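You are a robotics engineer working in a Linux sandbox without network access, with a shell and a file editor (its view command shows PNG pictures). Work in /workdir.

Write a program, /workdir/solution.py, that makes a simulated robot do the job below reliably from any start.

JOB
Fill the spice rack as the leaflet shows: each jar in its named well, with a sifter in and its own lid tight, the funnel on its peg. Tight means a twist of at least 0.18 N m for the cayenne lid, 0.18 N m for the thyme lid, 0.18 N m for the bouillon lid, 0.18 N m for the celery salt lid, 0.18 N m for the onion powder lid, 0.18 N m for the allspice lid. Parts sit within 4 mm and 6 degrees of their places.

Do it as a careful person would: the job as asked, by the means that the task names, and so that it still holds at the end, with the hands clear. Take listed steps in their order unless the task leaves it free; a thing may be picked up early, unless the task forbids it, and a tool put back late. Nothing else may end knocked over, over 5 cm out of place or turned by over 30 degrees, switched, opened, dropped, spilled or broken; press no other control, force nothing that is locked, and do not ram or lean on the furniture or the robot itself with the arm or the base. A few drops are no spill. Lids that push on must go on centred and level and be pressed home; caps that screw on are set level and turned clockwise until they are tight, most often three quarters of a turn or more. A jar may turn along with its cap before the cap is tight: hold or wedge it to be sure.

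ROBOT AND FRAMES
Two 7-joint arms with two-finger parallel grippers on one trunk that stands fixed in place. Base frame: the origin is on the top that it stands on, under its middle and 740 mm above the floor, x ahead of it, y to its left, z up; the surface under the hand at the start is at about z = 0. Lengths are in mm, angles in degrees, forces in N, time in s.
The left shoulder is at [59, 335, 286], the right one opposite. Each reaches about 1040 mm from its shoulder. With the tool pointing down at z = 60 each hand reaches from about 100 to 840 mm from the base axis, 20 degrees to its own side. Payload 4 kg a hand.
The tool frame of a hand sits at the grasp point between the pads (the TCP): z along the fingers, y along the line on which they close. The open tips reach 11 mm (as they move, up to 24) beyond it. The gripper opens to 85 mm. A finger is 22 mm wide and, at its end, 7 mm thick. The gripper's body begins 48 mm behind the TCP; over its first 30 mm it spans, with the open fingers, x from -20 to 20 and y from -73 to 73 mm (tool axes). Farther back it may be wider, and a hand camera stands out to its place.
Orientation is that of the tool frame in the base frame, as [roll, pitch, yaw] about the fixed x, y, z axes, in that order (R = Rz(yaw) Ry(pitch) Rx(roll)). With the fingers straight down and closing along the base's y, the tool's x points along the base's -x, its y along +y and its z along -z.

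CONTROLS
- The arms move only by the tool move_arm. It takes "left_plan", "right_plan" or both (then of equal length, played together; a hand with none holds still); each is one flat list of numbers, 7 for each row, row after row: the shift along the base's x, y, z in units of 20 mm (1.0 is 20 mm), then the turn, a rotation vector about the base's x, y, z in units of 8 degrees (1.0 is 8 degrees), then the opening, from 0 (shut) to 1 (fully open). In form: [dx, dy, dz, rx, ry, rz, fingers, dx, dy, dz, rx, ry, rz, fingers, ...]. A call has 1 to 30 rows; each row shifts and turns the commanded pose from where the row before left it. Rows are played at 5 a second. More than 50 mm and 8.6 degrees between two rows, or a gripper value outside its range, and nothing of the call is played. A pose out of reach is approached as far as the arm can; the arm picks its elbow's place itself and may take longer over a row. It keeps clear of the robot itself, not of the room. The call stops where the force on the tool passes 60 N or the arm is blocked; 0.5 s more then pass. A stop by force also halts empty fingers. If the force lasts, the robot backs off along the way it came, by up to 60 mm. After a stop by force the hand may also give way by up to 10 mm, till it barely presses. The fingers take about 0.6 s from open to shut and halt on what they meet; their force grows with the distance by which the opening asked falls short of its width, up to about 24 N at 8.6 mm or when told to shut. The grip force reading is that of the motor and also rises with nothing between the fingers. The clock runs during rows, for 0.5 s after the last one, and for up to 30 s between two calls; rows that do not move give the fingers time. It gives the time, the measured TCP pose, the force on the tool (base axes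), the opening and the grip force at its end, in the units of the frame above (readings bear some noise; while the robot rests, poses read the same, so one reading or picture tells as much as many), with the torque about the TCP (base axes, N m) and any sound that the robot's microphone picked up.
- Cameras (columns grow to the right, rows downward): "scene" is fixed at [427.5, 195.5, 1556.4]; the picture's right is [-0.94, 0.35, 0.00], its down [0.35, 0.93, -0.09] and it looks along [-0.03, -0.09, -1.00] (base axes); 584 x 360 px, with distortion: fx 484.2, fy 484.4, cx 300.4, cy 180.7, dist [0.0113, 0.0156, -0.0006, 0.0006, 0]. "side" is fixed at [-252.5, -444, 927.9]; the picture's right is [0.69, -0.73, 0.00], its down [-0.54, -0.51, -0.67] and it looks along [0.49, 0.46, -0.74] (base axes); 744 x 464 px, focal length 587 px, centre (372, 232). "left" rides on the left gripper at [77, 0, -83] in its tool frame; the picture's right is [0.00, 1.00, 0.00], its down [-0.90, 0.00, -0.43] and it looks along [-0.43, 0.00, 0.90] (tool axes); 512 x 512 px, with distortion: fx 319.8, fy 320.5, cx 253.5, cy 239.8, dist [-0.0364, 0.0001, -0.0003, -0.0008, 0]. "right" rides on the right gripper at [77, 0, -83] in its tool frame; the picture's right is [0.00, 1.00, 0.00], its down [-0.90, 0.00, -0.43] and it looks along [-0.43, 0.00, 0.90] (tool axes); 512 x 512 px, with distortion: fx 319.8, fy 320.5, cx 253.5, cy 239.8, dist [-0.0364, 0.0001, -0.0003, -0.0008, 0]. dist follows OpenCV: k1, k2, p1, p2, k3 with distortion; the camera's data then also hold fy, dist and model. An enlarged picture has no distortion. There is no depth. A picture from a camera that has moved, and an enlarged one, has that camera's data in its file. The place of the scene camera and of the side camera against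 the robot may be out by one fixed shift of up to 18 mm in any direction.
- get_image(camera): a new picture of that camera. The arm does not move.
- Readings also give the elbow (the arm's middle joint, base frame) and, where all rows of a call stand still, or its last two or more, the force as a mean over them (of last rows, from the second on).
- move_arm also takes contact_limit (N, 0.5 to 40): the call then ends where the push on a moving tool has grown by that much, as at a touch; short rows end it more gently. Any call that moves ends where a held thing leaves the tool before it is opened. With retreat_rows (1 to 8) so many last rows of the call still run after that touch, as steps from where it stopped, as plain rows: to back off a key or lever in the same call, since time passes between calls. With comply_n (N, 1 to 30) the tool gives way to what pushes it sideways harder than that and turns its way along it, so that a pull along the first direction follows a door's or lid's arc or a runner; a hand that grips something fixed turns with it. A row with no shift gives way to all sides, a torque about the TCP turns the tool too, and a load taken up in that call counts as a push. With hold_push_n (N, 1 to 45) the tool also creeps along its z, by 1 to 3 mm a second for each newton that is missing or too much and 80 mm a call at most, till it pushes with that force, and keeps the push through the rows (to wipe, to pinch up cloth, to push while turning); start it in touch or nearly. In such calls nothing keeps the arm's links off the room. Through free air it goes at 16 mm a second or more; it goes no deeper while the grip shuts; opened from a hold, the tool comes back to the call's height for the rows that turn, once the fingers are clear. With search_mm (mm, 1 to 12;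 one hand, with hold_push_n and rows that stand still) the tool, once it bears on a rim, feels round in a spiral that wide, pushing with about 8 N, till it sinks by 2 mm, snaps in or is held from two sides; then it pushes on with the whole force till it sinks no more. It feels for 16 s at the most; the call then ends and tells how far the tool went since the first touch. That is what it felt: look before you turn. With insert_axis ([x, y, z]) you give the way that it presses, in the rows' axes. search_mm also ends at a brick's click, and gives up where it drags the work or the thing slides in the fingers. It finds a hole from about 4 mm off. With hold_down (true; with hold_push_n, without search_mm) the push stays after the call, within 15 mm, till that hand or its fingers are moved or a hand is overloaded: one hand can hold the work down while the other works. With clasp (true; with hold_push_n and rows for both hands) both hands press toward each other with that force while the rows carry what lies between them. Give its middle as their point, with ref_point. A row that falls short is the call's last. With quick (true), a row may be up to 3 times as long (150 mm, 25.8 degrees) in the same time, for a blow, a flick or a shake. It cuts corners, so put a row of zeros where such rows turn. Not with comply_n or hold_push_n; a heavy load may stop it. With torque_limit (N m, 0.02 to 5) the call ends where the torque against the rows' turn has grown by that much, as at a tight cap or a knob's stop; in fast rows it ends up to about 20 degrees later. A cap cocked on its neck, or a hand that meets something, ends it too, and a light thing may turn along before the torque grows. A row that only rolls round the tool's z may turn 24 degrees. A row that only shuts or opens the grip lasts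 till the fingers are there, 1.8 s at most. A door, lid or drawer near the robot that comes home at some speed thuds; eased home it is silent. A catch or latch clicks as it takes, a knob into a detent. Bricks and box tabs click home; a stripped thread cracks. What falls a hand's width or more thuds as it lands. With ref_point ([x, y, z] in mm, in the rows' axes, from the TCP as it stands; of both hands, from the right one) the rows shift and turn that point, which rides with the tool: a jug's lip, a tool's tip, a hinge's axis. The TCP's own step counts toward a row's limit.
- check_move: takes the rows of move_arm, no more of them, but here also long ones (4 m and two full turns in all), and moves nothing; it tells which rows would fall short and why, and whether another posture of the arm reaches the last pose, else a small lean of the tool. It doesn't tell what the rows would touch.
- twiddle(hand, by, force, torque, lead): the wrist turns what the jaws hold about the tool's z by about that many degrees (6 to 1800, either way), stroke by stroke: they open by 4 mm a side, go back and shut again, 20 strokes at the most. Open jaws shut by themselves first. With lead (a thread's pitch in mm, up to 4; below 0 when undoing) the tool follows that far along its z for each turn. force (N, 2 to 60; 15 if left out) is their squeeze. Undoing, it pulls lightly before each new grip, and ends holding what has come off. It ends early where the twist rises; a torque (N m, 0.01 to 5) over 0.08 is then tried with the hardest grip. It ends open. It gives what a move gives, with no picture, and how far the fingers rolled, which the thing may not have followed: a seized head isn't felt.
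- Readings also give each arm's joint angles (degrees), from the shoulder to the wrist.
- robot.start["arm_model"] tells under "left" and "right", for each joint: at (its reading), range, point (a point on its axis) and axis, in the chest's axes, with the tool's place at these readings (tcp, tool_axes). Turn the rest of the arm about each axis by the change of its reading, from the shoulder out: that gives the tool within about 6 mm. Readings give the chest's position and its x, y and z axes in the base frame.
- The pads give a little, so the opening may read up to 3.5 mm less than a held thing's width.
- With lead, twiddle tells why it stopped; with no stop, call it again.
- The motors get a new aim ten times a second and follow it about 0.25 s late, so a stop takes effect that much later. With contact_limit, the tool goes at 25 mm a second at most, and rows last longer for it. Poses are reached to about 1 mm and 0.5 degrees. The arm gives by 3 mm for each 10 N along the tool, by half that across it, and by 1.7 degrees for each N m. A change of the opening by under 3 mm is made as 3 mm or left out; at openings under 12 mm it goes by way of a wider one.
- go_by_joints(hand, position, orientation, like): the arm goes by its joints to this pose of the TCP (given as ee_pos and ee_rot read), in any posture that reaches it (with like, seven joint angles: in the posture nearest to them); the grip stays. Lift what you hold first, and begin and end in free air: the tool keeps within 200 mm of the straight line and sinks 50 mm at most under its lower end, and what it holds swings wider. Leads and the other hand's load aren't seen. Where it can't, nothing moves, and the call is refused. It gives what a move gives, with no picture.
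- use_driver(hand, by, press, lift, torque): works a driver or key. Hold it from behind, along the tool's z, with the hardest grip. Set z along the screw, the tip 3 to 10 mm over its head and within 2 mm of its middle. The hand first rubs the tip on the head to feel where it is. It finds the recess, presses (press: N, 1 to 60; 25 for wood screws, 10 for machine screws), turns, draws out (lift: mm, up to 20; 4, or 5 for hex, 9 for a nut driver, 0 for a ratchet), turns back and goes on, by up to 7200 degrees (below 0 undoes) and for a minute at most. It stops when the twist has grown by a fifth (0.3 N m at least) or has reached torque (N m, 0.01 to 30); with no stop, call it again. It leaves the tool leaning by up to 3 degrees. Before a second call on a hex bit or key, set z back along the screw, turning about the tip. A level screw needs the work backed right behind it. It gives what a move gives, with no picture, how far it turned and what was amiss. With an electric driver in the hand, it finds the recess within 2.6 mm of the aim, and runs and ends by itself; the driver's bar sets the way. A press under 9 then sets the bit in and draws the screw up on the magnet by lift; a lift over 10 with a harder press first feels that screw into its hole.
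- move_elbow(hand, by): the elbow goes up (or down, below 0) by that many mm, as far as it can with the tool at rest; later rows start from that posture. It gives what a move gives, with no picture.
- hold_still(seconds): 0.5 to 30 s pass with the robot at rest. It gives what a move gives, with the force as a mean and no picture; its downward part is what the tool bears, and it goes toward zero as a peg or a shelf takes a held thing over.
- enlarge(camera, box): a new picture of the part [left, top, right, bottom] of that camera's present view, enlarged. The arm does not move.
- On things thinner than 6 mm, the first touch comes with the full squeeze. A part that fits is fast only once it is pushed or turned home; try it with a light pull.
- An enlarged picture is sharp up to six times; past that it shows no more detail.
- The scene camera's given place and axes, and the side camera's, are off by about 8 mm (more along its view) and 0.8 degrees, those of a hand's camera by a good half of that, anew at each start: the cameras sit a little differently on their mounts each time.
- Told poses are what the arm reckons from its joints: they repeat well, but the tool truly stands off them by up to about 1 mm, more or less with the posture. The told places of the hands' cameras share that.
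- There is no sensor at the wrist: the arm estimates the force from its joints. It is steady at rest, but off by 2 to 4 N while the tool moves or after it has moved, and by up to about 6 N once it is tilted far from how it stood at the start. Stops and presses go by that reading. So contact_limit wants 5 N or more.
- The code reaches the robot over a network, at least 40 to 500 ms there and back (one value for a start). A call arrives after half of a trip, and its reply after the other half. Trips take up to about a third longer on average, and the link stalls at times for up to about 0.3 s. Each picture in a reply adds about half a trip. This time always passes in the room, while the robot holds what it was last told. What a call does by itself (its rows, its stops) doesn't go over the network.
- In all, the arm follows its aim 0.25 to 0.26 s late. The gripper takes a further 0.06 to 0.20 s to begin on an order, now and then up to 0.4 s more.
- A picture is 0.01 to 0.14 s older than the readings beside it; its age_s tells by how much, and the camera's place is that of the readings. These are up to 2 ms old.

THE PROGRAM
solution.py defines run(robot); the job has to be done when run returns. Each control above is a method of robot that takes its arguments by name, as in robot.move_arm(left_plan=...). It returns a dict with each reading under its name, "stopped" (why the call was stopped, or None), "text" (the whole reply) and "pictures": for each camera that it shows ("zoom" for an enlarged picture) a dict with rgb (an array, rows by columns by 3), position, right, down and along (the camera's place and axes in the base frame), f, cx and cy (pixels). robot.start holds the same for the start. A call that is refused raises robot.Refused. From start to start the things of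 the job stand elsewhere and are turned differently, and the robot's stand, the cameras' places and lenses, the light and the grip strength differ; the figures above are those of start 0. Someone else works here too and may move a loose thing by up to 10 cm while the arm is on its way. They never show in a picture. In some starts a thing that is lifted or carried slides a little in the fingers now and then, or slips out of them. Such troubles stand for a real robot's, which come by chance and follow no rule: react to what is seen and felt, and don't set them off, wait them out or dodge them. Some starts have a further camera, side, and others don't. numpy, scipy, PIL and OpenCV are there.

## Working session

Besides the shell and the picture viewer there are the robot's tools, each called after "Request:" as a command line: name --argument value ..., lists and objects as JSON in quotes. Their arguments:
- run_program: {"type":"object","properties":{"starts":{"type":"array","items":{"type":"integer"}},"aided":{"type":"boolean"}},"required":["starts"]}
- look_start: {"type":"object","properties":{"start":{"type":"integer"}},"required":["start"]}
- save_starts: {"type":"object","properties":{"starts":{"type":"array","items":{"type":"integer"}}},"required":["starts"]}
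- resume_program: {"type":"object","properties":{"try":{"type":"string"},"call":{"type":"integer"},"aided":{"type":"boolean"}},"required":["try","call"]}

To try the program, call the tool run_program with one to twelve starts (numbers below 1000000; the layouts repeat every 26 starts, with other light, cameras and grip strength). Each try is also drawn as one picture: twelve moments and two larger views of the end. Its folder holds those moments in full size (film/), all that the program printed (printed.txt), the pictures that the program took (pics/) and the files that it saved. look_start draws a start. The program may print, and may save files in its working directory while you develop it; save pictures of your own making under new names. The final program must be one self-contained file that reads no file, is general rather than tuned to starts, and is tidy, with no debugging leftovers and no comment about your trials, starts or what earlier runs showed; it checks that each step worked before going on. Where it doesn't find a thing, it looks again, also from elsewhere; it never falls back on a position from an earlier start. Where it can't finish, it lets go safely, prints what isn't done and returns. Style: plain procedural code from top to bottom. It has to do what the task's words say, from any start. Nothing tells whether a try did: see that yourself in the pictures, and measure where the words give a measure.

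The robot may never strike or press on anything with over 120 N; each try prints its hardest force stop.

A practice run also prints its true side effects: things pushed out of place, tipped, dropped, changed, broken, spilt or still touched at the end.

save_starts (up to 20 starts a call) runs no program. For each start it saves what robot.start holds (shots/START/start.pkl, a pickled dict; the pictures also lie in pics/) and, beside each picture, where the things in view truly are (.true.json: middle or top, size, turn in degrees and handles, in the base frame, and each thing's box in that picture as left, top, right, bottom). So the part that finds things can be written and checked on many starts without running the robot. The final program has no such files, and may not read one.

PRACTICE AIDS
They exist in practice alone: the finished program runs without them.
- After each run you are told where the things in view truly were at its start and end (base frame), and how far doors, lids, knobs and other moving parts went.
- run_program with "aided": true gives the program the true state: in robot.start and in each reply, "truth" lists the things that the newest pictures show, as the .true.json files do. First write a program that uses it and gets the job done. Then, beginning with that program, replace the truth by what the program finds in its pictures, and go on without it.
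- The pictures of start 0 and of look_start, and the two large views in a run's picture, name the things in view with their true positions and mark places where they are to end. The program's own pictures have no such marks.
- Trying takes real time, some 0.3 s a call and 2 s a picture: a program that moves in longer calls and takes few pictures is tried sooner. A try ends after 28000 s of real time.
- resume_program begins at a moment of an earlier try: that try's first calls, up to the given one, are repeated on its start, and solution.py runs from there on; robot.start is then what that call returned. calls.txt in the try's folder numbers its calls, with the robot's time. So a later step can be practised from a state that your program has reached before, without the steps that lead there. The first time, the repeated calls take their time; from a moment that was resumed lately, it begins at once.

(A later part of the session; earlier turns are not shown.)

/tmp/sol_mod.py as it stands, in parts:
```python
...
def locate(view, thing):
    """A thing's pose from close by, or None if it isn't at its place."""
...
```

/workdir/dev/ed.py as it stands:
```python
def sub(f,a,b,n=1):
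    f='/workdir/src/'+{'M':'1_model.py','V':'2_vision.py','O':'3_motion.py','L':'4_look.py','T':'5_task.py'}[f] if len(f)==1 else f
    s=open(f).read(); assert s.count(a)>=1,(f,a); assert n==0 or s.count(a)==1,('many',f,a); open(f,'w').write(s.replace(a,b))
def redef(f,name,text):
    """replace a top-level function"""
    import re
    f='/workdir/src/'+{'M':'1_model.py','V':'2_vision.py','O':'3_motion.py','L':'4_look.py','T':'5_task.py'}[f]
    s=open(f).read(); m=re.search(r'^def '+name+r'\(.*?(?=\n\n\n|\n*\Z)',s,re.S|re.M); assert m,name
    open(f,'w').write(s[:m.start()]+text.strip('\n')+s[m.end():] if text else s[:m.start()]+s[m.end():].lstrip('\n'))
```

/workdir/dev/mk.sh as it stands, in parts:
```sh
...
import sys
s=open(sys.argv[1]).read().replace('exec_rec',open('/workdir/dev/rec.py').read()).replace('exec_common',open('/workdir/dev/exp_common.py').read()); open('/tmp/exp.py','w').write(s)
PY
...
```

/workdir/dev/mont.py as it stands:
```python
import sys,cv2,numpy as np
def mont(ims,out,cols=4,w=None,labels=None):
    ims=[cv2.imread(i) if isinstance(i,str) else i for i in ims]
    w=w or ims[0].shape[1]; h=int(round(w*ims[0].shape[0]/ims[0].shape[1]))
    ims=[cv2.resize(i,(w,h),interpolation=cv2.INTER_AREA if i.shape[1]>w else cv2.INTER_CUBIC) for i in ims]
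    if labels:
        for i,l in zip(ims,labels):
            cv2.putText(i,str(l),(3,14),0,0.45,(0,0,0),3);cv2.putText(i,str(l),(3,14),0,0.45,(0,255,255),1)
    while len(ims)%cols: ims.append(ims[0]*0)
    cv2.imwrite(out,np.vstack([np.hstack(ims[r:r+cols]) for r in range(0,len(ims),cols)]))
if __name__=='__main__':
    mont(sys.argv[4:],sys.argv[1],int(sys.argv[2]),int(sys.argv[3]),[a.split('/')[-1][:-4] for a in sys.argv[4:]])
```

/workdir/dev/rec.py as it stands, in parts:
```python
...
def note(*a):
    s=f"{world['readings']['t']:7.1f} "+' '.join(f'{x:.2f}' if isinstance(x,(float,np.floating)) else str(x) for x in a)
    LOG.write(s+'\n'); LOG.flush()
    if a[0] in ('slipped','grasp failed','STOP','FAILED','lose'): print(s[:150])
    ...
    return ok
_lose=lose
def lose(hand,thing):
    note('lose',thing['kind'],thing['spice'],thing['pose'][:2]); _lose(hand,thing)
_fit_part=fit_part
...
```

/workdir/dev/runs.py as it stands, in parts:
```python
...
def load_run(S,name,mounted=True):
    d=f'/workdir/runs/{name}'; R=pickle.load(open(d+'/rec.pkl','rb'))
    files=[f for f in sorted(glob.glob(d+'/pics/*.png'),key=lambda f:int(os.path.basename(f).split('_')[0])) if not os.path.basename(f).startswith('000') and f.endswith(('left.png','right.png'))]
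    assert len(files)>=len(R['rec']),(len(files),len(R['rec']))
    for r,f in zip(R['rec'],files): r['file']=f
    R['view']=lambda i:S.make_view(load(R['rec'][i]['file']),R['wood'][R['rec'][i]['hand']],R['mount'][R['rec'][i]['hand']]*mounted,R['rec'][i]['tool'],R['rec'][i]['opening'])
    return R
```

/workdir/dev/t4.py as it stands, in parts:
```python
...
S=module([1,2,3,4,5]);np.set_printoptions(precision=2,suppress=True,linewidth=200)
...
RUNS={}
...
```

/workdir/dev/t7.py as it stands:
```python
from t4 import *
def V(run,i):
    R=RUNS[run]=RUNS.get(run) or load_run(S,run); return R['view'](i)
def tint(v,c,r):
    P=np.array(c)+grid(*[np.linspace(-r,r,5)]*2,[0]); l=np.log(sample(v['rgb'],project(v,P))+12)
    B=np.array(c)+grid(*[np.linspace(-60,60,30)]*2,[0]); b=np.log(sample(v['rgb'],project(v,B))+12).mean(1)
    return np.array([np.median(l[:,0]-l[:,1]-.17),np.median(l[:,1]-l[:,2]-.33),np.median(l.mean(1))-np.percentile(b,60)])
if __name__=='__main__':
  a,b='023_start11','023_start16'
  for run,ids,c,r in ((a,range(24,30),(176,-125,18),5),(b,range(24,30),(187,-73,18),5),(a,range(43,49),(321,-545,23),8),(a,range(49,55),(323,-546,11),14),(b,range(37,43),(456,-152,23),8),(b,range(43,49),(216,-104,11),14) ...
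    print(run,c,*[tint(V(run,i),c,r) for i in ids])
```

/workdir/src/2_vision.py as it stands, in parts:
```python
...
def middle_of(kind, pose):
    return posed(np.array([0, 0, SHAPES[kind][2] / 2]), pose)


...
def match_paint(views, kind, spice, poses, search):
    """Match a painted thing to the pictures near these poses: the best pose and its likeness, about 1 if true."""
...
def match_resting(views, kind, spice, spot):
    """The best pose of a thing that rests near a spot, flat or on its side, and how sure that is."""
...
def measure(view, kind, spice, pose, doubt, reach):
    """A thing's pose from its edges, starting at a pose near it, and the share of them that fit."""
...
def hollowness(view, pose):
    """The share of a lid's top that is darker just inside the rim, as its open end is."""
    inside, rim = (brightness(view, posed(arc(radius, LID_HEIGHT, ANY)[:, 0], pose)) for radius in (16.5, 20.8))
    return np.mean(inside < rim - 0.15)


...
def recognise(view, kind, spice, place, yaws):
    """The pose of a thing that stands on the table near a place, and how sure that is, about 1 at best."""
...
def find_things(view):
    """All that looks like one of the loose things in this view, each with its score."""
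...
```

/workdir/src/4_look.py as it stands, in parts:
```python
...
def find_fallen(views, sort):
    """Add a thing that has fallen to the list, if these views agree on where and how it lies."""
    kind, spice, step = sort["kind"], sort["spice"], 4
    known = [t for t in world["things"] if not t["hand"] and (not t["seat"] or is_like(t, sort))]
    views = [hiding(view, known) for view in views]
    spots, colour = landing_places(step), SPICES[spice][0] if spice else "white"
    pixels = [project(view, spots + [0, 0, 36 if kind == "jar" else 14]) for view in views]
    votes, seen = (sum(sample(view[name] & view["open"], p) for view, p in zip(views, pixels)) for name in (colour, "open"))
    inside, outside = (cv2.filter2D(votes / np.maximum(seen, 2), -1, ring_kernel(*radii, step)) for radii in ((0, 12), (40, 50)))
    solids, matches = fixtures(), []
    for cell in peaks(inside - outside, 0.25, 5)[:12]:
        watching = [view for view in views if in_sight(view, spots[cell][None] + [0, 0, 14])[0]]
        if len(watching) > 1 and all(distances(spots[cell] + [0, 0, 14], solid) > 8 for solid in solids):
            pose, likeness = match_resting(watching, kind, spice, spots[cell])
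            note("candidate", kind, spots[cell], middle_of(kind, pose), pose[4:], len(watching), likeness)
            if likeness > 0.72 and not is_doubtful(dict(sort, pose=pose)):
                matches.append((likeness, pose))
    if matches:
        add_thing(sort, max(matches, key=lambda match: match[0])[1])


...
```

```bash
cd /workdir/dev; cat pv.py runs.py; timeout 500 python3 t10.py 2>&1 | grep -v "^           " | tail -90
```

```text
# pv.py run cols width i j k ... : montage of recorded pictures (i or run:i, optional @x,y,z,half for a crop round a point)
from runs import *
from mont import mont
S=module([1,2,3]); from sol_mod import *
runs={}; ims=[]; labels=[]
for a in sys.argv[4:]:
    a,_,crop=a.partition('@'); name=sys.argv[1]
    if ':' in a: name,a=a.split(':')
    R=runs.setdefault(name,None) or load_run(S,name); runs[name]=R; r=R['rec'][int(a)]
    im=cv2.imread(r['file'])
    if crop:
        c=[float(x) for x in crop.split(',')]; v=R['view'](int(a)); m=project(v,c[:3]); k=c[3]*v['focal'][0]/np.linalg.norm(v['place']-c[:3]); sc=256/k
        im=cv2.warpAffine(im,np.array([[sc,0,256-sc*m[0]],[0,sc,256-sc*m[1]]]),(512,512),flags=cv2.INTER_CUBIC)
    ims.append(im); labels.append(f"{name[-2:]}:{a} {r['tag']} {r['t']:.0f}")
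mont(ims,'/workdir/v/a.png',int(sys.argv[2]),int(sys.argv[3]),labels)
from lib import *
import os
def load_run(S,name,mounted=True):
    d=f'/workdir/runs/{name}'; R=pickle.load(open(d+'/rec.pkl','rb'))
    files=[f for f in sorted(glob.glob(d+'/pics/*.png'),key=lambda f:int(os.path.basename(f).split('_')[0])) if not os.path.basename(f).startswith('000') and f.endswith(('left.png','right.png'))]
    assert len(files)>=len(R['rec']),(len(files),len(R['rec']))
    for r,f in zip(R['rec'],files): r['file']=f
    R['view']=lambda i:S.make_view(load(R['rec'][i]['file']),R['wood'][R['rec'][i]['hand']],R['mount'][R['rec'][i]['hand']]*mounted,R['rec'][i]['tool'],R['rec'][i]['opening'])
    return R
      candidate sifter [ 173.32 -128.43    0.  ] [ 173.32 -124.43   18.27] [ 90. 300.] 3 0.84
      candidate sifter [ 486.96 -182.26   62.  ] [ 510.96 -184.26   69.5 ] [0. 0.] 2 0.47
      candidate sifter [-80.86 -65.57   0.  ] [-82.86 -49.57   7.5 ] [ 0. -6.] 2 0.46
      candidate sifter [ -77.78 -149.61    0.  ] [ -71.78 -145.61   18.27] [90.  3.] 2 0.46
      candidate sifter [ -86.52 -379.16    0.  ] [ -70.52 -363.16   18.27] [ 90. 219.] 2 0.46
023_start11 range(24, 27) sifter -> [(array([ 173.32, -124.43,   18.27]), array([ 90., 300.]))] 1.6s
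      candidate sifter [188.27 -73.44   0.  ] [184.27 -75.44  18.27] [ 90. 300.] 3 0.70
      candidate sifter [-74.39 -50.11   0.  ] [-82.39 -62.11   7.5 ] [0. 0.] 2 0.45
      candidate sifter [ -74.7  -335.34    0.  ] [ -70.7  -331.34   18.27] [ 90. 222.] 2 0.46
      candidate sifter [ -71.55 -228.65    0.  ] [ -69.55 -252.65   18.27] [ 90. 231.] 2 0.47
      candidate sifter [ -72.28 -120.95    0.  ] [ -72.28 -128.95   18.27] [90.  6.] 2 0.45
      candidate sifter [ -73.02 -186.92    0.  ] [ -71.02 -210.92   18.27] [90. 15.] 2 0.49
023_start16 range(24, 27) sifter -> [] 1.4s
      candidate lid [ 320.9 -545.5    0. ] [ 320.9  -543.5    22.03] [90. 60.] 3 0.99
023_start11 range(43, 46) lid -> [(array([ 320.9 , -543.5 ,   22.03]), array([90., 60.]))] 0.4s
      candidate lid [ 457.1  -152.16    0.  ] [ 457.1  -152.16   22.03] [90. 90.] 3 0.99
      candidate lid [414.1   78.27  62.  ] [408.1   50.27  84.03] [90. -9.] 2 0.34
023_start16 range(37, 40) lid -> [(array([ 457.1 , -152.16,   22.03]), array([90., 90.]))] 0.6s
      candidate lid [ 225.77 -103.94    0.  ] [ 217.77 -105.94   10.5 ] [ 0. -9.] 3 0.88
023_start16 range(43, 46) lid -> [(array([ 217.77, -105.94,   10.5 ]), array([ 0., -9.]))] 0.4s
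      candidate jar [ 512.18 -481.19    0.  ] [ 510.18 -495.19   22.  ] [ 90. 255.] 3 1.02
      candidate jar [ 608.21 -192.1     0.  ] [ 580.21 -206.1    41.  ] [ 0. 72.] 2 0.36
023_start11 range(76, 79) jar -> [(array([ 510.18, -495.19,   22.  ]), array([ 90., 255.]))] 0.8s
      candidate jar [107.87  73.51   0.  ] [117.87  83.51  22.  ] [90. 42.] 2 0.96
023_start10 range(55, 58) jar -> [(array([117.87,  83.51,  22.  ]), array([90., 42.]))] 0.4s
      candidate jar [103.38  76.94   0.  ] [119.38  84.94  22.  ] [90. 39.] 4 0.95
      candidate jar [625.47   5.6    0.  ] [621.47   1.6   22.  ] [ 90. 336.] 2 0.53
023_start10 range(55, 60) jar -> [(array([119.38,  84.94,  22.  ]), array([90., 39.]))] 1.1s
      candidate funnel [156.23  26.68   0.  ] [152.23  14.68  14.86] [113. 258.] 3 0.76
      candidate funnel [-82.35  94.87   0.  ] [-98.35 114.87  14.86] [113. 153.] 2 0.47
      candidate funnel [-76.87 -65.24   0.  ] [-88.87 -93.24  25.  ] [ 0. -9.] 2 0.48
      candidate funnel [ -68.94 -349.58    0.  ] [ -86.94 -321.58   14.86] [113. 219.] 2 0.47
      candidate funnel [472.5  -10.87  62.  ] [472.5    1.13  76.86] [113. 126.] 2 0.57
      candidate funnel [ -72.64 -305.73    0.  ] [ -92.64 -279.73   14.86] [113. 219.] 2 0.47
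023_start11 range(82, 85) funnel -> [(array([152.23,  14.68,  14.86]), array([113., 258.]))] 1.5s
      candidate funnel [ 326.45 -208.89    0.  ] [ 318.45 -196.89   14.86] [113. 117.] 3 0.63
      candidate funnel [  22.8  -121.06    0.  ] [  20.8  -105.06   14.86] [113.  84.] 2 0.44
      candidate funnel [ -62.8  -226.81    0.  ] [ -90.8  -234.81   14.86] [113. 177.] 2 0.61
      candidate funnel [ 154.73 -122.55    0.  ] [ 138.73 -108.55   25.  ] [ 0. -6.] 3 0.44
      candidate funnel [ 159.12 -421.42    0.  ] [ 151.12 -441.42   14.86] [113. 222.] 2 0.42
      candidate funnel [ 101.02 -153.96    0.  ] [  93.02 -159.96   14.86] [113. 204.] 3 0.43
023_start16 range(69, 72) funnel -> [] 1.6s
      candidate funnel [ 11.05 -70.83   0.  ] [ 31.05 -68.83  14.86] [113.  33.] 2 0.50
023_start27 range(50, 53) funnel -> [] 0.3s
      candidate sifter [162.08  79.04   0.  ] [158.08  79.04   7.5 ] [ 0. -9.] 3 0.65
      candidate sifter [438.28  80.76  94.31] [454.28  82.76 101.81] [0. 0.] 2 0.48
      candidate sifter [89.01 54.95  0.  ] [89.01 56.95  7.5 ] [ 0. -6.] 3 0.41
      candidate sifter [-78.41 334.98   0.  ] [-76.41 322.98  18.27] [ 90. 105.] 2 0.50
      candidate sifter [-94.48  49.64   0.  ] [-82.48  63.64   7.5 ] [0. 0.] 2 0.45
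      candidate sifter [351.29  22.52 125.93] [379.29  22.52 133.43] [ 0. -9.] 2 0.35
      candidate sifter [-84.05 421.15   0.  ] [-76.05 413.15  18.27] [ 90. 111.] 2 0.46
      candidate sifter [-81.57 173.22   0.  ] [-79.57 177.22   7.5 ] [0. 3.] 2 0.45
      candidate sifter [446.6   10.37  30.  ] [458.6   18.37  37.5 ] [ 0. -9.] 2 0.56
020_start0 range(59, 62) sifter -> [] 2.3s
      candidate sifter [434.34  81.43  94.31] [432.34  83.43 101.81] [ 0. -9.] 3 0.68
      candidate sifter [101.51  56.88   0.  ] [105.51  54.88   7.5 ] [ 0. -6.] 2 0.41
      candidate sifter [169.97  77.7    0.  ] [159.97  77.7    7.5 ] [ 0. -9.] 3 0.74
      candidate sifter [423.61  18.34  94.26] [431.61  12.34 101.76] [ 0. -6.] 3 0.42
      candidate sifter [116.19 119.31   0.  ] [116.19 113.31   7.5 ] [0. 3.] 2 0.40
      candidate sifter [595.03 -47.33   0.  ] [599.03 -47.33  18.27] [90. 75.] 2 0.57
020_start0 range(90, 93) sifter -> [(array([159.97,  77.7 ,   7.5 ]), array([ 0., -9.]))] 1.9s
      candidate sifter [434.34  81.43  94.31] [434.34  81.43 101.81] [ 0. -9.] 5 0.77
      candidate sifter [101.51  56.88   0.  ] [105.51  54.88   7.5 ] [ 0. -6.] 2 0.41
      candidate sifter [169.97  77.7    0.  ] [159.97  77.7    7.5 ] [ 0. -9.] 4 0.75
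      candidate sifter [419.    15.07  94.26] [423.     9.07 101.76] [ 0. -9.] 5 0.44
      candidate sifter [ 638.67 -172.42    0.  ] [ 646.67 -168.42   18.27] [ 90. 147.] 2 0.49
020_start0 range(90, 95) sifter -> [(array([434.34,  81.43, 101.81]), array([ 0., -9.]))] 2.5s
      candidate lid [ 357.74 -226.05    0.  ] [ 359.74 -218.05   10.5 ] [0. 0.] 3 0.94
022_start0 range(65, 68) lid -> [(array([ 359.74, -218.05,   10.5 ]), array([0., 0.]))] 0.4s
      candidate sifter [ 33.16 193.33   0.  ] [ 17.16 195.33   7.5 ] [ 0. -3.] 2 0.72
      candidate sifter [177.24 186.88   0.  ] [173.24 186.88  18.27] [90. -6.] 3 0.62
022_start28 range(63, 66) sifter -> [(array([ 17.16, 195.33,   7.5 ]), array([ 0., -3.]))] 0.7s
      candidate sifter [ 33.16 193.33   0.  ] [ 17.16 195.33   7.5 ] [ 0. -3.] 2 0.72
      candidate sifter [177.24 186.88   0.  ] [169.24 186.88   7.5 ] [ 0. -6.] 4 0.75
      candidate sifter [589.99 149.09   0.  ] [587.99 149.09  18.27] [ 90. 147.] 2 0.59
      candidate sifter [599.41  76.7    0.  ] [607.41  60.7   18.27] [ 90. 255.] 2 0.42
022_start28 range(63, 68) sifter -> [(array([169.24, 186.88,   7.5 ]), array([ 0., -6.]))] 1.3s
```

```bash
cd /workdir/dev; python3 pv.py 022_start28 4 380 63 64 65 66 67 63@17,195,7,60 65@170,187,7,60 66@170,187,7,60 ; grep -n "slipped\|lose\|pic 6[0-9]" ../runs/022_start28/log.txt | head -30
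```

```text
61:  185.6 slipped lid [ 308.3 -315.2   81.8   -0.     0.6] 0.0
138:  501.3 pic 60 left _run
140:  514.4 pic 61 left pick_up
142:  519.0 pic 62 left pick_up
145:  527.4 slipped sifter [376.4 129.3 220.5   5.1   0. ] 0.0
147:  529.0 pic 63 left views_from
149:  537.0 pic 64 left views_from
150:  541.7 pic 65 left views_from
152:  549.4 pic 66 left views_from
153:  554.6 pic 67 left views_from
155:  559.7 pic 68 left pick_up
157:  564.1 pic 69 left pick_up
```

View /workdir/v/a.png

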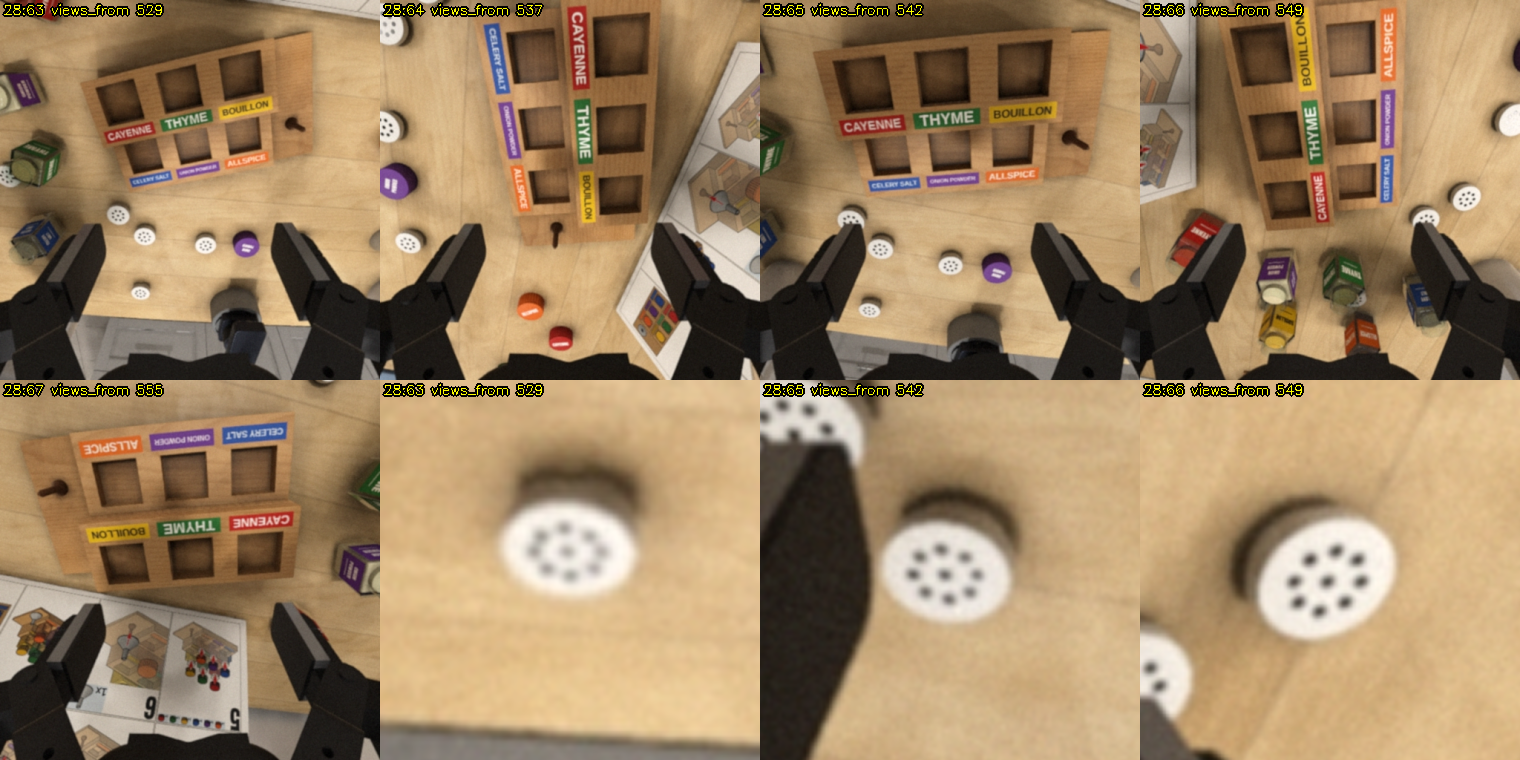

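```bash
cd /workdir/dev; python3 - <<'E'
from ed import *
sub('L','if likeness > 0.72 and not','if likeness > (0.58 if len(watching) > 2 else 0.66) and not')
sub('/workdir/dev/rec.py','''_lose=lose
def lose(hand,thing):
    note('lose',thing['kind'],thing['spice'],thing['pose'][:2]); _lose(hand,thing)''','''_lose=look_again
def look_again(hand,thing):
    note('lose',thing['kind'],thing['spice'],thing['pose'][:2]); _lose(hand,thing)''')
E
cat > t11.py <<'E'
from t7 import *
import sys,glob,os
S.note=lambda *a:None
for run in sorted(os.listdir('/workdir/runs')):
    if run[:3] not in ('021','022','023') or not os.path.exists(f'/workdir/runs/{run}/rec.pkl'): continue
    try: R=load_run(S,run)
    except AssertionError: continue
    out=[];t=0
    for i,r in enumerate(R['rec']):
        if r['tag']!='pick_up': continue
        pos,ax=r['tool']
        if ax[2,2]>-0.99: continue
        th=min([t for t in r['things'] if not t['seat'] and not t['hand']],key=lambda t:np.hypot(*(t['pose'][:2]-pos[:2])))
        if th['kind']!='lid' or np.hypot(*(th['pose'][:2]-pos[:2]))>10 or th['pose'][4]!=0: continue
        v=R['view'](i); pose,score=recognise(v,'lid',th['spice'],th['pose'],None)
        finer,_=measure(v,'lid',th['spice'],pose,(3,3,0,0,0,0),3)
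        out.append(f"{i}{th['spice'][:2]}:{hollowness(v,finer):.2f}"+('' if score>.6 else '!'))
    print(run,*out)
E
timeout 550 python3 t11.py
```

```text
021_start10 72al:0.00 73al:0.00 76on:0.00 77on:0.03 80ce:0.00 81ce:0.00 84bo:0.00 85bo:0.00 90th:0.00 91th:0.14 94ca:0.00 95ca:0.00
021_start11 72al:0.00 73al:0.00 76on:0.00 77on:0.00 80ce:0.00 81ce:0.00 84bo:0.00 85bo:0.00 88th:0.00 89th:0.00 94ca:0.00 95ca:0.03
021_start12 76al:0.03 77al:0.00 80on:0.00 81on:0.00 84ce:0.00 85ce:0.00 90bo:0.00 91bo:0.00 99th:0.00 100th:0.28 103ca:0.00 104ca:0.00
021_start16 75al:0.00 76al:0.00! 81on:0.00 82on:0.06 85ce:0.00 86ce:0.00 89bo:0.00 90bo:0.00 93th:0.00 94th:0.00 97ca:0.00 98ca:0.00
021_start7 77al:0.00 78al:0.00 83on:0.00 84on:0.17 87ce:0.00 88ce:0.00 91bo:0.00 92bo:0.00 95th:0.03 96th:0.31 99ca:0.00 100ca:0.17
021_start8 76al:0.00 77al:0.00 80on:0.03 81on:0.00 84ce:0.00 85ce:0.00 88bo:0.00 89bo:0.00 92th:0.00 93th:0.00 97ca:0.00 98ca:0.00
022_start0 22ca:0.00 23ca:0.00 30al:0.00 31al:0.00 39ce:0.00 40ce:0.00 48on:0.00 49on:0.00 57al:0.00! 58al:0.00 63al:0.00 64al:0.00 76al:0.61 77al:0.86 82al:0.61 83al:0.86 91ca:0.00 92ca:0.00 100on:0.00 101on:0.00 109on:0.00 110on:0.00 118al:1.00 119al:1.00
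022_start12 22ce:0.00 23ce:0.00 28ca:0.00 29ca:0.00 31ca:0.00 32ca:0.00 37on:0.00 38on:0.00 58ca:0.00 59ca:0.00 64ca:0.00 65ca:0.00 67ce:0.00 68ce:0.00 73al:0.00 74al:0.00 94al:0.00 95al:0.00 100ca:0.00 101ca:0.00 103on:0.00 104on:0.00 109ca:0.00 110ca:0.00
022_start26 22ca:0.00 23ca:0.00 30al:0.00 31al:0.00 39ce:0.00 40ce:0.00 48ca:0.00 49ca:0.00 57al:0.00 58al:0.00 66al:0.00 67al:0.00 75al:0.00 76al:0.00 84al:0.00 85al:0.00 93ce:0.00 94ce:0.00 102al:0.00 103al:0.00
022_start27 22th:0.03 23th:0.14 31al:0.00 32al:0.00 34ce:0.00 35ce:0.00 43ca:0.00 44ca:0.00 46bo:0.00 47bo:0.08 55bo:0.00 56bo:0.00 64th:0.00 65th:0.00 73th:0.00 74th:0.00 82ce:0.00 83ce:0.00 91al:0.00 92al:0.00 94th:0.03 95th:0.11 103ca:0.00 104ca:0.00 106bo:0.00 107bo:0.08 115th:0.00 116th:0.00
022_start28 22ce:0.00 23ce:0.00 32on:0.00 33on:0.17 35ca:0.00 36ca:0.00 41ce:0.00 42ce:0.00 44on:0.00 45on:0.17 49al:0.00 50al:0.00 58on:0.00 59on:0.22 68on:0.00 69on:0.11 77ca:0.00 78ca:0.00 83on:0.00 84on:0.19 86th:0.00 87th:0.00 92ce:0.00 93ce:0.00 95al:0.00 96al:0.00 101on:0.00 102on:0.22
022_start29 22on:0.00 23on:0.00 28bo:0.00 29bo:0.00 37bo:0.00 38bo:0.00 43on:0.00 44on:0.00 70bo:0.00 71bo:0.00 76bo:0.00 77bo:0.00 85on:0.00 86on:0.00 91ca:0.00 92ca:0.00
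022_start30 22on:0.00 23on:0.00 28ce:0.00 29ce:0.00 37th:0.00 38th:0.00 43ce:0.00 44ce:0.00 52th:0.00 53th:0.08 58th:0.00 59th:0.08 67th:0.00 68th:0.08 73th:0.00 74th:0.08 82ce:0.00 83ce:0.00 88on:0.00 89on:0.00 97on:0.00 98on:0.00 103ce:0.00 104ce:0.00
022_start31 22ca:0.00 23ca:0.00 31th:0.08 32th:0.19 40th:0.08 41th:0.14 49on:0.00 50on:0.00 58bo:0.00 59bo:0.00 67bo:0.00 68bo:0.00 74bo:0.00 75bo:0.03 83bo:0.00 84bo:0.00 90on:0.00 91on:0.00 99th:0.08 100th:0.06
023_start10
023_start11
023_start16
023_start27
```

```bash
cd /workdir/dev; python3 pv.py 023_start11 5 310 53@323,-546,15,40 54@323,-546,15,40 023_start16:47@216,-104,15,40 023_start16:48@216,-104,15,40 022_start0:76@359,-218,15,40 022_start0:77@359,-218,15,40 47@321,-545,22,40 48@321,-545,22,40 021_start7:96 021_start12:100; grep -n "pic \(4[0-9]\|5[0-9]\|6[0-9]\)\|truth" ../runs/023_start11/log.txt | cut -c1-200 | head -50
```

```text
97:  280.2 pic 40 left pick_up
102:  294.7 pic 41 right pick_up
104:  298.0 pic 42 right pick_up
109:  320.4 pic 43 right views_from
110:  323.5 pic 44 right views_from
111:  326.6 pic 45 right views_from
112:  329.8 pic 46 right views_from
115:  336.5 pic 47 right pick_up
117:  339.7 pic 48 right pick_up
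122:  367.4 pic 49 right views_from
123:  370.4 pic 50 right views_from
124:  373.5 pic 51 right views_from
125:  376.5 pic 52 right views_from
128:  381.1 pic 53 right pick_up
130:  384.3 pic 54 right pick_up
135:  408.9 pic 55 right views_from
136:  412.0 pic 56 right views_from
137:  415.1 pic 57 right views_from
138:  418.1 pic 58 right views_from
141:  425.1 pic 59 right pick_up
143:  428.3 pic 60 right pick_up
148:  451.8 pic 61 right views_from
149:  454.9 pic 62 right views_from
150:  457.9 pic 63 right views_from
151:  461.0 pic 64 right views_from
154:  468.2 pic 65 left pick_up
156:  471.6 pic 66 left pick_up
162:  513.4 pic 67 left views_from
167:  529.2 pic 68 right pick_up
169:  532.4 pic 69 right pick_up
```

View /workdir/v/a.png

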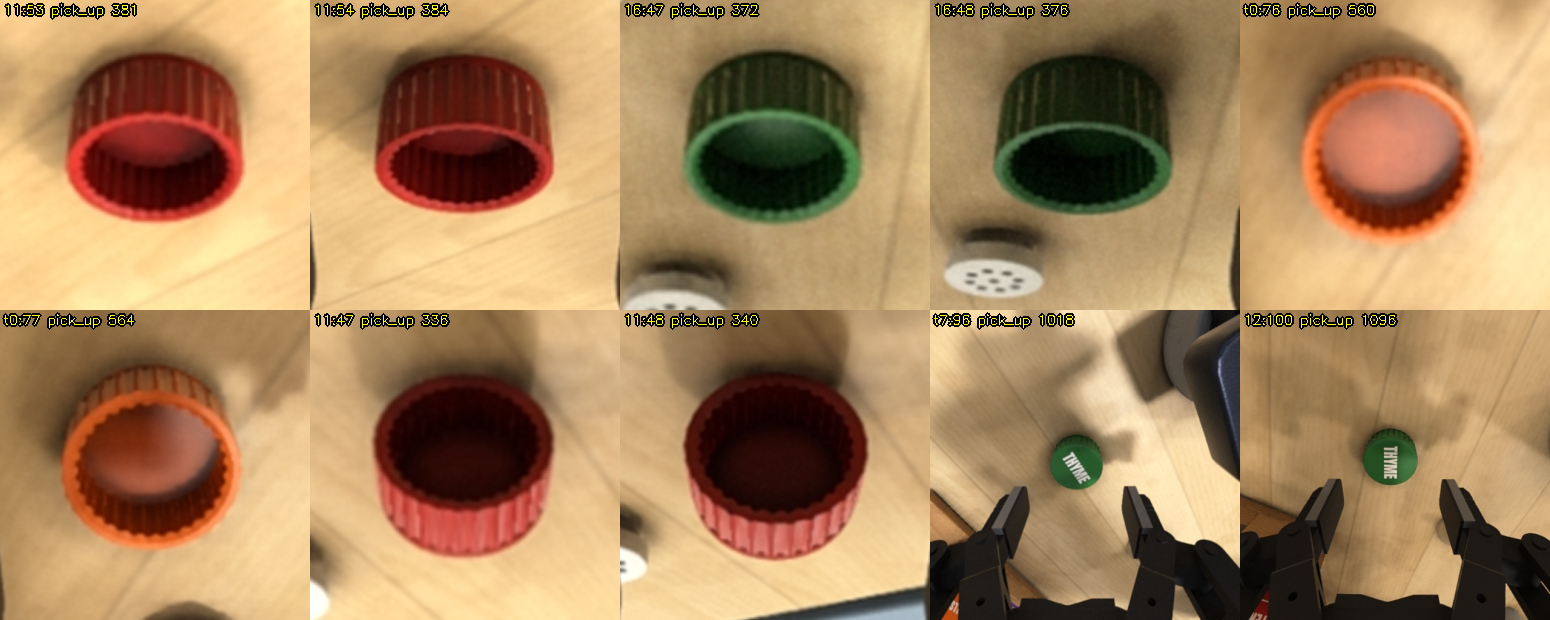

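```bash
cd /workdir/dev; cat > t12.py <<'E'
from t7 import *
S.note=lambda *a: print('     ',*[f'{x:.2f}' if isinstance(x,float) else x for x in a])
def near(run,i):
    V(run,i); r=RUNS[run]['rec'][i]; pos,ax=r['tool']
    c=[t for t in r['things'] if not t['seat'] and not t['hand']]
    def d(t):
        q=(middle_of(t['kind'],t['pose'])-pos)@ax; return np.hypot(*q[:2])
    return dict(min(c,key=d)),r
for run in ('023_start11','023_start16','023_start10','023_start27'):
    V(run,0)
    for i,r in enumerate(RUNS[run]['rec']):
        if r['tag']!='pick_up': continue
        t,r=near(run,i)
        if t['pose'][4]==0 and t['kind']!='jar': continue
        print(run,i,t['kind'],t['spice'],t['pose'],'lean',round(np.degrees(np.arctan2(r['tool'][1][2,0],-r['tool'][1][2,2]))), 'paint %.2f'%match_paint([V(run,i)],t['kind'],t['spice'],[t['pose']],4)[1])
        p=locate(V(run,i),t); print('   ->',p)
E
timeout 550 python3 t12.py | cut -c1-170
```

```text
023_start11 28 sifter None [ 169.82 -118.84   18.14    0.    -90.    120.09] lean 0 paint 0.70
      locate sifter None [ 169.82 -118.84   18.14    0.    -90.    120.09] [0. 0. 0.] True
   -> [ 169.82 -118.84   18.14    0.    -90.    120.09]
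023_start11 29 sifter None [ 172.24 -118.51   18.      0.    -90.    120.09] lean 0 paint 0.66
      locate sifter None [ 172.24 -118.51   18.      0.    -90.    120.09] [0. 0. 0.] True
   -> [ 172.24 -118.51   18.      0.    -90.    120.09]
023_start11 34 sifter None [ 168.85 -120.25   18.14    0.     90.    -60.2 ] lean 0 paint 0.72
      locate sifter None [ 168.85 -120.25   18.14    0.     90.    -60.2 ] [0. 0. 0.] True
   -> [ 168.85 -120.25   18.14    0.     90.    -60.2 ]
023_start11 35 sifter None [ 168.27 -119.49   18.      0.     90.    -60.2 ] lean 0 paint 0.66
      locate sifter None [ 168.27 -119.49   18.      0.     90.    -60.2 ] [0. 0. 0.] True
   -> [ 168.27 -119.49   18.      0.     90.    -60.2 ]
023_start11 40 sifter None [ 169.37 -119.43   18.14    0.     90.    -60.4 ] lean -30 paint 0.57
      locate sifter None [ 169.37 -119.43   18.14    0.     90.    -60.4 ] [0. 0. 0.] True
   -> [ 169.37 -119.43   18.14    0.     90.    -60.4 ]
023_start11 47 lid cayenne [ 328.24 -536.74   21.87    0.    -90.     60.31] lean -30 paint 0.96
      locate lid cayenne [ 328.24 -536.74   21.87    0.    -90.     60.31] [0. 0. 0.] True
      hollow 1.00
   -> [ 328.24 -536.74   21.87    0.    -90.     60.31]
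023_start11 48 lid cayenne [ 326.2  -535.88   23.      0.    -90.     60.31] lean -30 paint 0.92
      locate lid cayenne [ 326.2  -535.88   23.      0.    -90.     60.31] [0. 0. 0.] True
      hollow 0.94
   -> [ 326.2  -535.88   23.      0.    -90.     60.31]
023_start11 53 lid cayenne [ 323.64 -546.57   21.      0.    180.     59.91] lean -30 paint 1.01
      locate lid cayenne [ 323.64 -546.57   21.      0.    180.     59.91] [0. 0. 0.] True
      hollow 1.00
   -> [ 323.64 -546.57   21.      0.    180.     59.91]
023_start11 54 lid cayenne [ 323.64 -546.57   21.      0.    180.     59.91] lean -30 paint 1.00
      locate lid cayenne [ 323.64 -546.57   21.      0.    180.     59.91] [0. 0. 0.] True
      hollow 1.00
   -> [ 323.64 -546.57   21.      0.    180.     59.91]
023_start11 59 lid cayenne [ 317.22 -554.98   21.87    0.     90.     60.09] lean -30 paint 1.01
      locate lid cayenne [ 317.22 -554.98   21.87    0.     90.     60.09] [0. 0. 0.] True
      hollow 0.17
   -> [ 317.22 -554.98   21.87    0.     90.     60.09]
023_start11 60 lid cayenne [ 318.76 -556.1    23.      0.     90.     60.09] lean -30 paint 0.99
      locate lid cayenne [ 318.76 -556.1    23.      0.     90.     60.09] [0. 0. 0.] True
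      hollow 0.11
   -> [ 318.76 -556.1    23.      0.     90.     60.09]
023_start11 65 jar thyme [186.11 106.76   0.     0.     0.    54.  ] lean -30 paint 0.94
      locate jar thyme [184.5  107.88   0.     0.     0.    51.93] [-1.61  1.12 -2.07] True
   -> [184.5  107.88   0.     0.     0.    51.93]
023_start11 66 jar thyme [184.49 107.85   0.     0.     0.    52.06] lean -30 paint 0.93
      locate jar thyme [184.49 107.49   0.     0.     0.    52.75] [ 0.   -0.36  0.69] True
   -> [184.49 107.49   0.     0.     0.    52.75]
023_start11 68 jar thyme [ 152.34 -252.09   22.      0.    -90.    239.84] lean -30 paint 0.94
      locate jar thyme [ 152.34 -252.09   22.      0.    -90.    239.84] [0. 0. 0.] True
   -> [ 152.34 -252.09   22.      0.    -90.    239.84]
023_start11 69 jar thyme [ 152.4  -251.45   22.      0.    -90.    239.84] lean -30 paint 0.92
      locate jar thyme [ 152.4  -251.45   22.      0.    -90.    239.84] [0. 0. 0.] True
   -> [ 152.4  -251.45   22.      0.    -90.    239.84]
023_start11 74 jar cayenne [118.19 -27.49   0.     0.     0.     0.  ] lean 1 paint 0.97
      locate jar cayenne [117.91 -27.99   0.     0.     0.     5.46] [-0.28 -0.5   5.46] True
   -> [117.91 -27.99   0.     0.     0.     5.46]
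023_start11 75 jar cayenne [117.91 -27.99   0.     0.     0.     5.46] lean 0 paint 0.97
      locate jar cayenne [117.95 -27.9    0.     0.     0.     5.53] [0.04 0.09 0.07] True
   -> [117.95 -27.9    0.     0.     0.     5.53]
023_start16 28 sifter None [181.94 -67.61  18.14   0.   -90.   119.89] lean 0 paint 0.71
      locate sifter None [181.94 -67.61  18.14   0.   -90.   119.89] [0. 0. 0.] True
   -> [181.94 -67.61  18.14   0.   -90.   119.89]
023_start16 29 sifter None [183.26 -66.5   18.     0.   -90.   119.89] lean 0 paint 0.69
      locate sifter None [183.26 -66.5   18.     0.   -90.   119.89] [0. 0. 0.] True
   -> [183.26 -66.5   18.     0.   -90.   119.89]
023_start16 34 sifter None [182.29 -68.76  18.14   0.    90.   -60.1 ] lean 0 paint 0.05
      locate sifter None [182.29 -68.76  18.14   0.    90.   -60.1 ] [0. 0. 0.] False
   -> None
023_start16 41 lid thyme [ 453.74 -140.84   21.87    0.    -90.     89.86] lean 45 paint 0.94
      locate lid thyme [ 453.74 -140.84   21.87    0.    -90.     89.86] [0. 0. 0.] True
      hollow 0.92
   -> [ 453.74 -140.84   21.87    0.    -90.     89.86]
023_start16 42 lid thyme [ 456.03 -141.5    23.      0.    -90.     89.86] lean 45 paint 0.96
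      locate lid thyme [ 456.03 -141.5    23.      0.    -90.     89.86] [0. 0. 0.] True
      hollow 1.00
   -> [ 456.03 -141.5    23.      0.    -90.     89.86]
023_start16 47 lid thyme [ 215.88 -103.88   21.      0.    180.     -0.1 ] lean -30 paint 0.96
      locate lid thyme [ 215.88 -103.88   21.      0.    180.     -0.1 ] [0. 0. 0.] True
      hollow 1.00
   -> [ 215.88 -103.88   21.      0.    180.     -0.1 ]
023_start16 48 lid thyme [ 215.88 -103.88   21.      0.    180.     -0.1 ] lean -30 paint 0.95
      locate lid thyme [ 215.88 -103.88   21.      0.    180.     -0.1 ] [0. 0. 0.] True
      hollow 1.00
   -> [ 215.88 -103.88   21.      0.    180.     -0.1 ]
023_start16 53 lid thyme [ 430.39 -204.04   21.87    0.     90.    119.83] lean -30 paint 0.97
      locate lid thyme [ 430.39 -204.04   21.87    0.     90.    119.83] [0. 0. 0.] True
      hollow 0.28
   -> [ 430.39 -204.04   21.87    0.     90.    119.83]
023_start16 54 lid thyme [ 429.22 -205.11   23.      0.     90.    119.83] lean -30 paint 0.98
      locate lid thyme [ 429.22 -205.11   23.      0.     90.    119.83] [0. 0. 0.] True
      hollow 0.03
   -> [ 429.22 -205.11   23.      0.     90.    119.83]
023_start16 59 jar thyme [210.39 241.86   0.     0.     0.    72.  ] lean -30 paint 0.92
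      locate jar thyme [209.03 241.49   0.     0.     0.    70.12] [-1.36 -0.37 -1.88] True
   -> [209.03 241.49   0.     0.     0.    70.12]
023_start16 60 jar thyme [209.03 241.49   0.     0.     0.    70.12] lean -30 paint 0.33
      locate jar thyme [259.03 255.49   0.     0.     0.    63.  ] [50.   14.   -7.12] True
   -> [259.03 255.49   0.     0.     0.    63.  ]
023_start16 61 jar cayenne [419.76 454.36   0.     0.     0.    54.  ] lean 0 paint 0.95
      locate jar cayenne [420.62 454.71   0.     0.     0.    52.22] [ 0.86  0.35 -1.78] True
   -> [420.62 454.71   0.     0.     0.    52.22]
023_start16 62 jar cayenne [420.63 454.71   0.     0.     0.    52.24] lean 0 paint 0.99
      locate jar cayenne [420.49 454.6    0.     0.     0.    52.09] [-0.14 -0.1  -0.16] True
   -> [420.49 454.6    0.     0.     0.    52.09]
023_start10 28 sifter None [ 431.84 -325.01   18.14    0.    -90.     59.73] lean -30 paint 0.45
      locate sifter None [ 431.84 -325.01   18.14    0.    -90.     59.73] [0. 0. 0.] True
   -> [ 431.84 -325.01   18.14    0.    -90.     59.73]
023_start10 35 lid cayenne [148.47 -38.02  21.87   0.   -90.   209.81] lean 0 paint 1.02
      locate lid cayenne [148.47 -38.02  21.87   0.   -90.   209.81] [0. 0. 0.] True
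      hollow 0.08
   -> [148.47 -38.02  21.87   0.   -90.   209.81]
023_start10 36 lid cayenne [148.89 -38.22  23.     0.   -90.   209.81] lean 0 paint 1.02
      locate lid cayenne [148.89 -38.22  23.     0.   -90.   209.81] [0. 0. 0.] True
      hollow 0.11
   -> [148.89 -38.22  23.     0.   -90.   209.81]
023_start10 41 lid cayenne [152.04 -71.85  21.87   0.    90.    59.9 ] lean -1 paint 1.03
      locate lid cayenne [152.04 -71.85  21.87   0.    90.    59.9 ] [0. 0. 0.] True
      hollow 0.33
   -> [152.04 -71.85  21.87   0.    90.    59.9 ]
023_start10 42 lid cayenne [150.73 -71.08  23.     0.    90.    59.9 ] lean 0 paint 1.03
      locate lid cayenne [150.73 -71.08  23.     0.    90.    59.9 ] [0. 0. 0.] True
      hollow 0.31
   -> [150.73 -71.08  23.     0.    90.    59.9 ]
023_start10 47 lid cayenne [152.02 -71.33  21.87   0.    90.    59.8 ] lean -30 paint 1.01
      locate lid cayenne [152.02 -71.33  21.87   0.    90.    59.8 ] [0. 0. 0.] True
      hollow 0.19
   -> [152.02 -71.33  21.87   0.    90.    59.8 ]
023_start10 48 lid cayenne [154.72 -73.07  23.     0.    90.    59.8 ] lean -30 paint 1.00
      locate lid cayenne [154.72 -73.07  23.     0.    90.    59.8 ] [0. 0. 0.] True
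      hollow 0.03
   -> [154.72 -73.07  23.     0.    90.    59.8 ]
023_start10 53 jar thyme [262.9 152.    0.    0.    0.   27. ] lean -30 paint 0.92
      locate jar thyme [262.66 154.39   0.     0.     0.    25.48] [-0.24  2.39 -1.52] True
   -> [262.66 154.39   0.     0.     0.    25.48]
023_start10 54 jar thyme [262.66 154.39   0.     0.     0.    25.48] lean -30 paint 0.91
      locate jar thyme [262.56 154.38   0.     0.     0.    25.89] [-0.1  -0.01  0.41] True
   -> [262.56 154.38   0.     0.     0.    25.89]
023_start10 76 jar cayenne [361.39 435.52   0.     0.     0.    63.  ] lean 0 paint 0.98
      locate jar cayenne [361.57 436.66   0.     0.     0.    61.19] [ 0.18  1.14 -1.81] True
   -> [361.57 436.66   0.     0.     0.    61.19]
023_start10 77 jar cayenne [361.57 436.66   0.     0.     0.    61.19] lean 0 paint 1.00
      locate jar cayenne [361.37 436.46   0.     0.     0.    61.1 ] [-0.21 -0.2  -0.1 ] True
   -> [361.37 436.46   0.     0.     0.    61.1 ]
023_start27 28 sifter None [412.5  447.82  18.14   0.   -90.   -29.69] lean -30 paint -0.17
      locate sifter None [412.5  447.82  18.14   0.   -90.   -29.69] [0. 0. 0.] False
   -> None
023_start27 30 jar thyme [613.29 370.92   0.     0.     0.    36.  ] lean -30 paint 0.71
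      locate jar thyme [612.94 371.21   0.     0.     0.    39.36] [-0.34  0.29  3.36] True
   -> [612.94 371.21   0.     0.     0.    39.36]
023_start27 31 jar thyme [612.94 371.21   0.     0.     0.    39.36] lean -30 paint 0.71
      locate jar thyme [612.82 370.66   0.     0.     0.    37.99] [-0.12 -0.55 -1.37] True
   -> [612.82 370.66   0.     0.     0.    37.99]
023_start27 36 jar thyme [576.09 356.64  22.     0.   -90.   -59.97] lean -30 paint 0.86
      locate jar thyme [576.09 356.64  22.     0.   -90.   -59.97] [0. 0. 0.] True
   -> [576.09 356.64  22.     0.   -90.   -59.97]
023_start27 37 jar thyme [575.52 357.5   22.     0.   -90.   -59.97] lean -30 paint 0.82
      locate jar thyme [575.52 357.5   22.     0.   -90.   -59.97] [0. 0. 0.] True
   -> [575.52 357.5   22.     0.   -90.   -59.97]
023_start27 42 jar cayenne [187.26 300.31   0.     0.     0.    54.  ] lean -30 paint 0.95
      locate jar cayenne [187.26 300.31   0.     0.     0.    60.  ] [0. 0. 6.] True
   -> [187.26 300.31   0.     0.     0.    60.  ]
023_start27 43 jar cayenne [184.58 302.31   0.     0.     0.    56.75] lean -30 paint 0.91
      locate jar cayenne [183.69 302.59   0.     0.     0.    56.78] [-0.9   0.28  0.02] True
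   -> [183.69 302.59   0.     0.     0.    56.78]
```

```bash
cd /workdir/dev; cat > t13.py <<'E'
from t7 import *
import os,collections
S.note=lambda *a:None
def near(run,i):
    V(run,i); r=RUNS[run]['rec'][i]; pos,ax=r['tool']
    c=[t for t in r['things'] if not t['seat'] and not t['hand']]
    def d(t):
        q=(middle_of(t['kind'],t['pose'])-pos)@ax; return np.hypot(*q[:2])
    return dict(min(c,key=d)),r
_m=S.match_resting; used=[0]
def mr(*a): used[0]=1; return _m(*a)
S.match_resting=mr
N=collections.Counter()
for run in sorted(os.listdir('/workdir/runs')):
    if run[:3] not in ('021','022') or not os.path.exists(f'/workdir/runs/{run}/rec.pkl'): continue
    try: V(run,0)
    except AssertionError: continue
    for i,r in enumerate(RUNS[run]['rec']):
        if r['tag']!='pick_up': continue
        t,r=near(run,i); used[0]=0
        p=S.locate(V(run,i),t); N[t['kind']]+=1
        if p is None or used[0] or np.linalg.norm((p-t['pose'])[:5])>4: print(run,i,t['kind'],t['spice'],t['pose'][[0,1,5]],'->',p,'fallback'*used[0])
    del RUNS[run]
print(N)
E
timeout 570 python3 t13.py | cut -c1-170
```

```text
021_start12 30 jar cayenne [134.11 227.39  18.  ] -> [114.72 225.42   0.     0.     0.    16.76] 
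021_start16 28 jar thyme [230.72 254.95  54.  ] -> [209.14 242.03   0.     0.     0.    68.29] 
021_start7 44 jar celery salt [535.19 550.83  30.5 ] -> [510.99 490.96  22.     0.    90.   129.  ] fallback
022_start0 28 funnel None [ 383.47 -267.16    0.  ] -> None 
022_start0 57 lid allspice [ 451.63 -169.57    0.  ] -> None 
022_start0 76 lid allspice [ 360.15 -218.29    0.  ] -> [ 360.85 -217.47   21.      0.   -180.      0.  ] 
022_start0 77 lid allspice [ 360.85 -217.47    0.  ] -> [ 359.98 -217.16   21.      0.   -180.      0.  ] 
022_start0 82 lid allspice [ 359.35 -218.67    0.  ] -> [ 360.03 -218.04   21.      0.   -180.      0.  ] 
022_start0 83 lid allspice [ 360.03 -218.04    0.  ] -> [ 359.45 -217.94   21.      0.   -180.      0.  ] 
022_start0 118 lid allspice [ 358.51 -218.23    0.  ] -> [ 358.38 -218.05   21.      0.   -180.      0.  ] 
022_start0 119 lid allspice [ 358.36 -218.06    0.  ] -> [ 358.26 -217.74   21.      0.   -180.      0.  ] 
022_start12 26 sifter None [ 359.92 -234.78   -0.1 ] -> None 
022_start29 94 jar cayenne [460.21  61.03   9.  ] -> [464.24  61.19   0.     0.     0.    10.82] 
022_start31 73 jar cayenne [542.13 312.87  63.  ] -> [547.96 320.69   0.     0.     0.    80.57] 
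022_start31 86 jar cayenne [541.56 315.32  63.  ] -> [547.84 320.63   0.     0.     0.    80.52] 
Counter({'lid': 270, 'jar': 225, 'sifter': 192, 'funnel': 53})
```

```bash
cd /workdir/dev; cat > t14.py <<'E'
from t7 import *
S.note=lambda *a: print(*a)
v=V('021_start7',44); print(match_resting([v],'jar','celery salt',np.array([535.19,550.83,0])))
print([(s['kind'],s['spice'],s['pose'][[0,1,5]],round(s['score'],2)) for s in find_things(v)])
E
python3 t14.py; python3 pv.py 021_start7 4 380 43 44 45 46; grep -n -A8 "pic 43" ../runs/021_start7/log.txt | cut -c1-200
```

```text
(array([467.09, 531.35,  22.  ,   0.  ,  90.  , 348.  ]), 0.4176597784220858)
[('sifter', None, array([493.87, 436.54,   0.  ]), np.float64(1.0)), ('sifter', None, array([437.32, 533.26,   0.  ]), np.float64(0.65)), ('jar', 'onion powder', array([466.48, 520.72,  27.  ]), 0.82), ('jar', 'celery salt', array([466.48, 520.72,  27.  ]), 0.96)]
118:  392.8 pic 43 left pick_up
119-  392.8 locate jar celery salt [535.2 550.8  30.5] [-0.2  0.   0.3] 0.94
120-  399.5 grasp failed jar [ 0.   0.1 -0.1  0.   0.1] 61.6
121-  401.8 take jar celery salt left [535.2 550.8  72.1 300.5   0. ]
122-  406.0 pic 44 left pick_up
123-  408.1 lose jar celery salt [535.2 550.8]
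124-  408.1 take jar celery salt left [466.5 520.7  72.1  27.    0. ]
125-  411.4 pic 45 left pick_up
126-  411.4 locate jar celery salt [467.  520.6  30.8] [1.  0.8 3.8] 0.95
```

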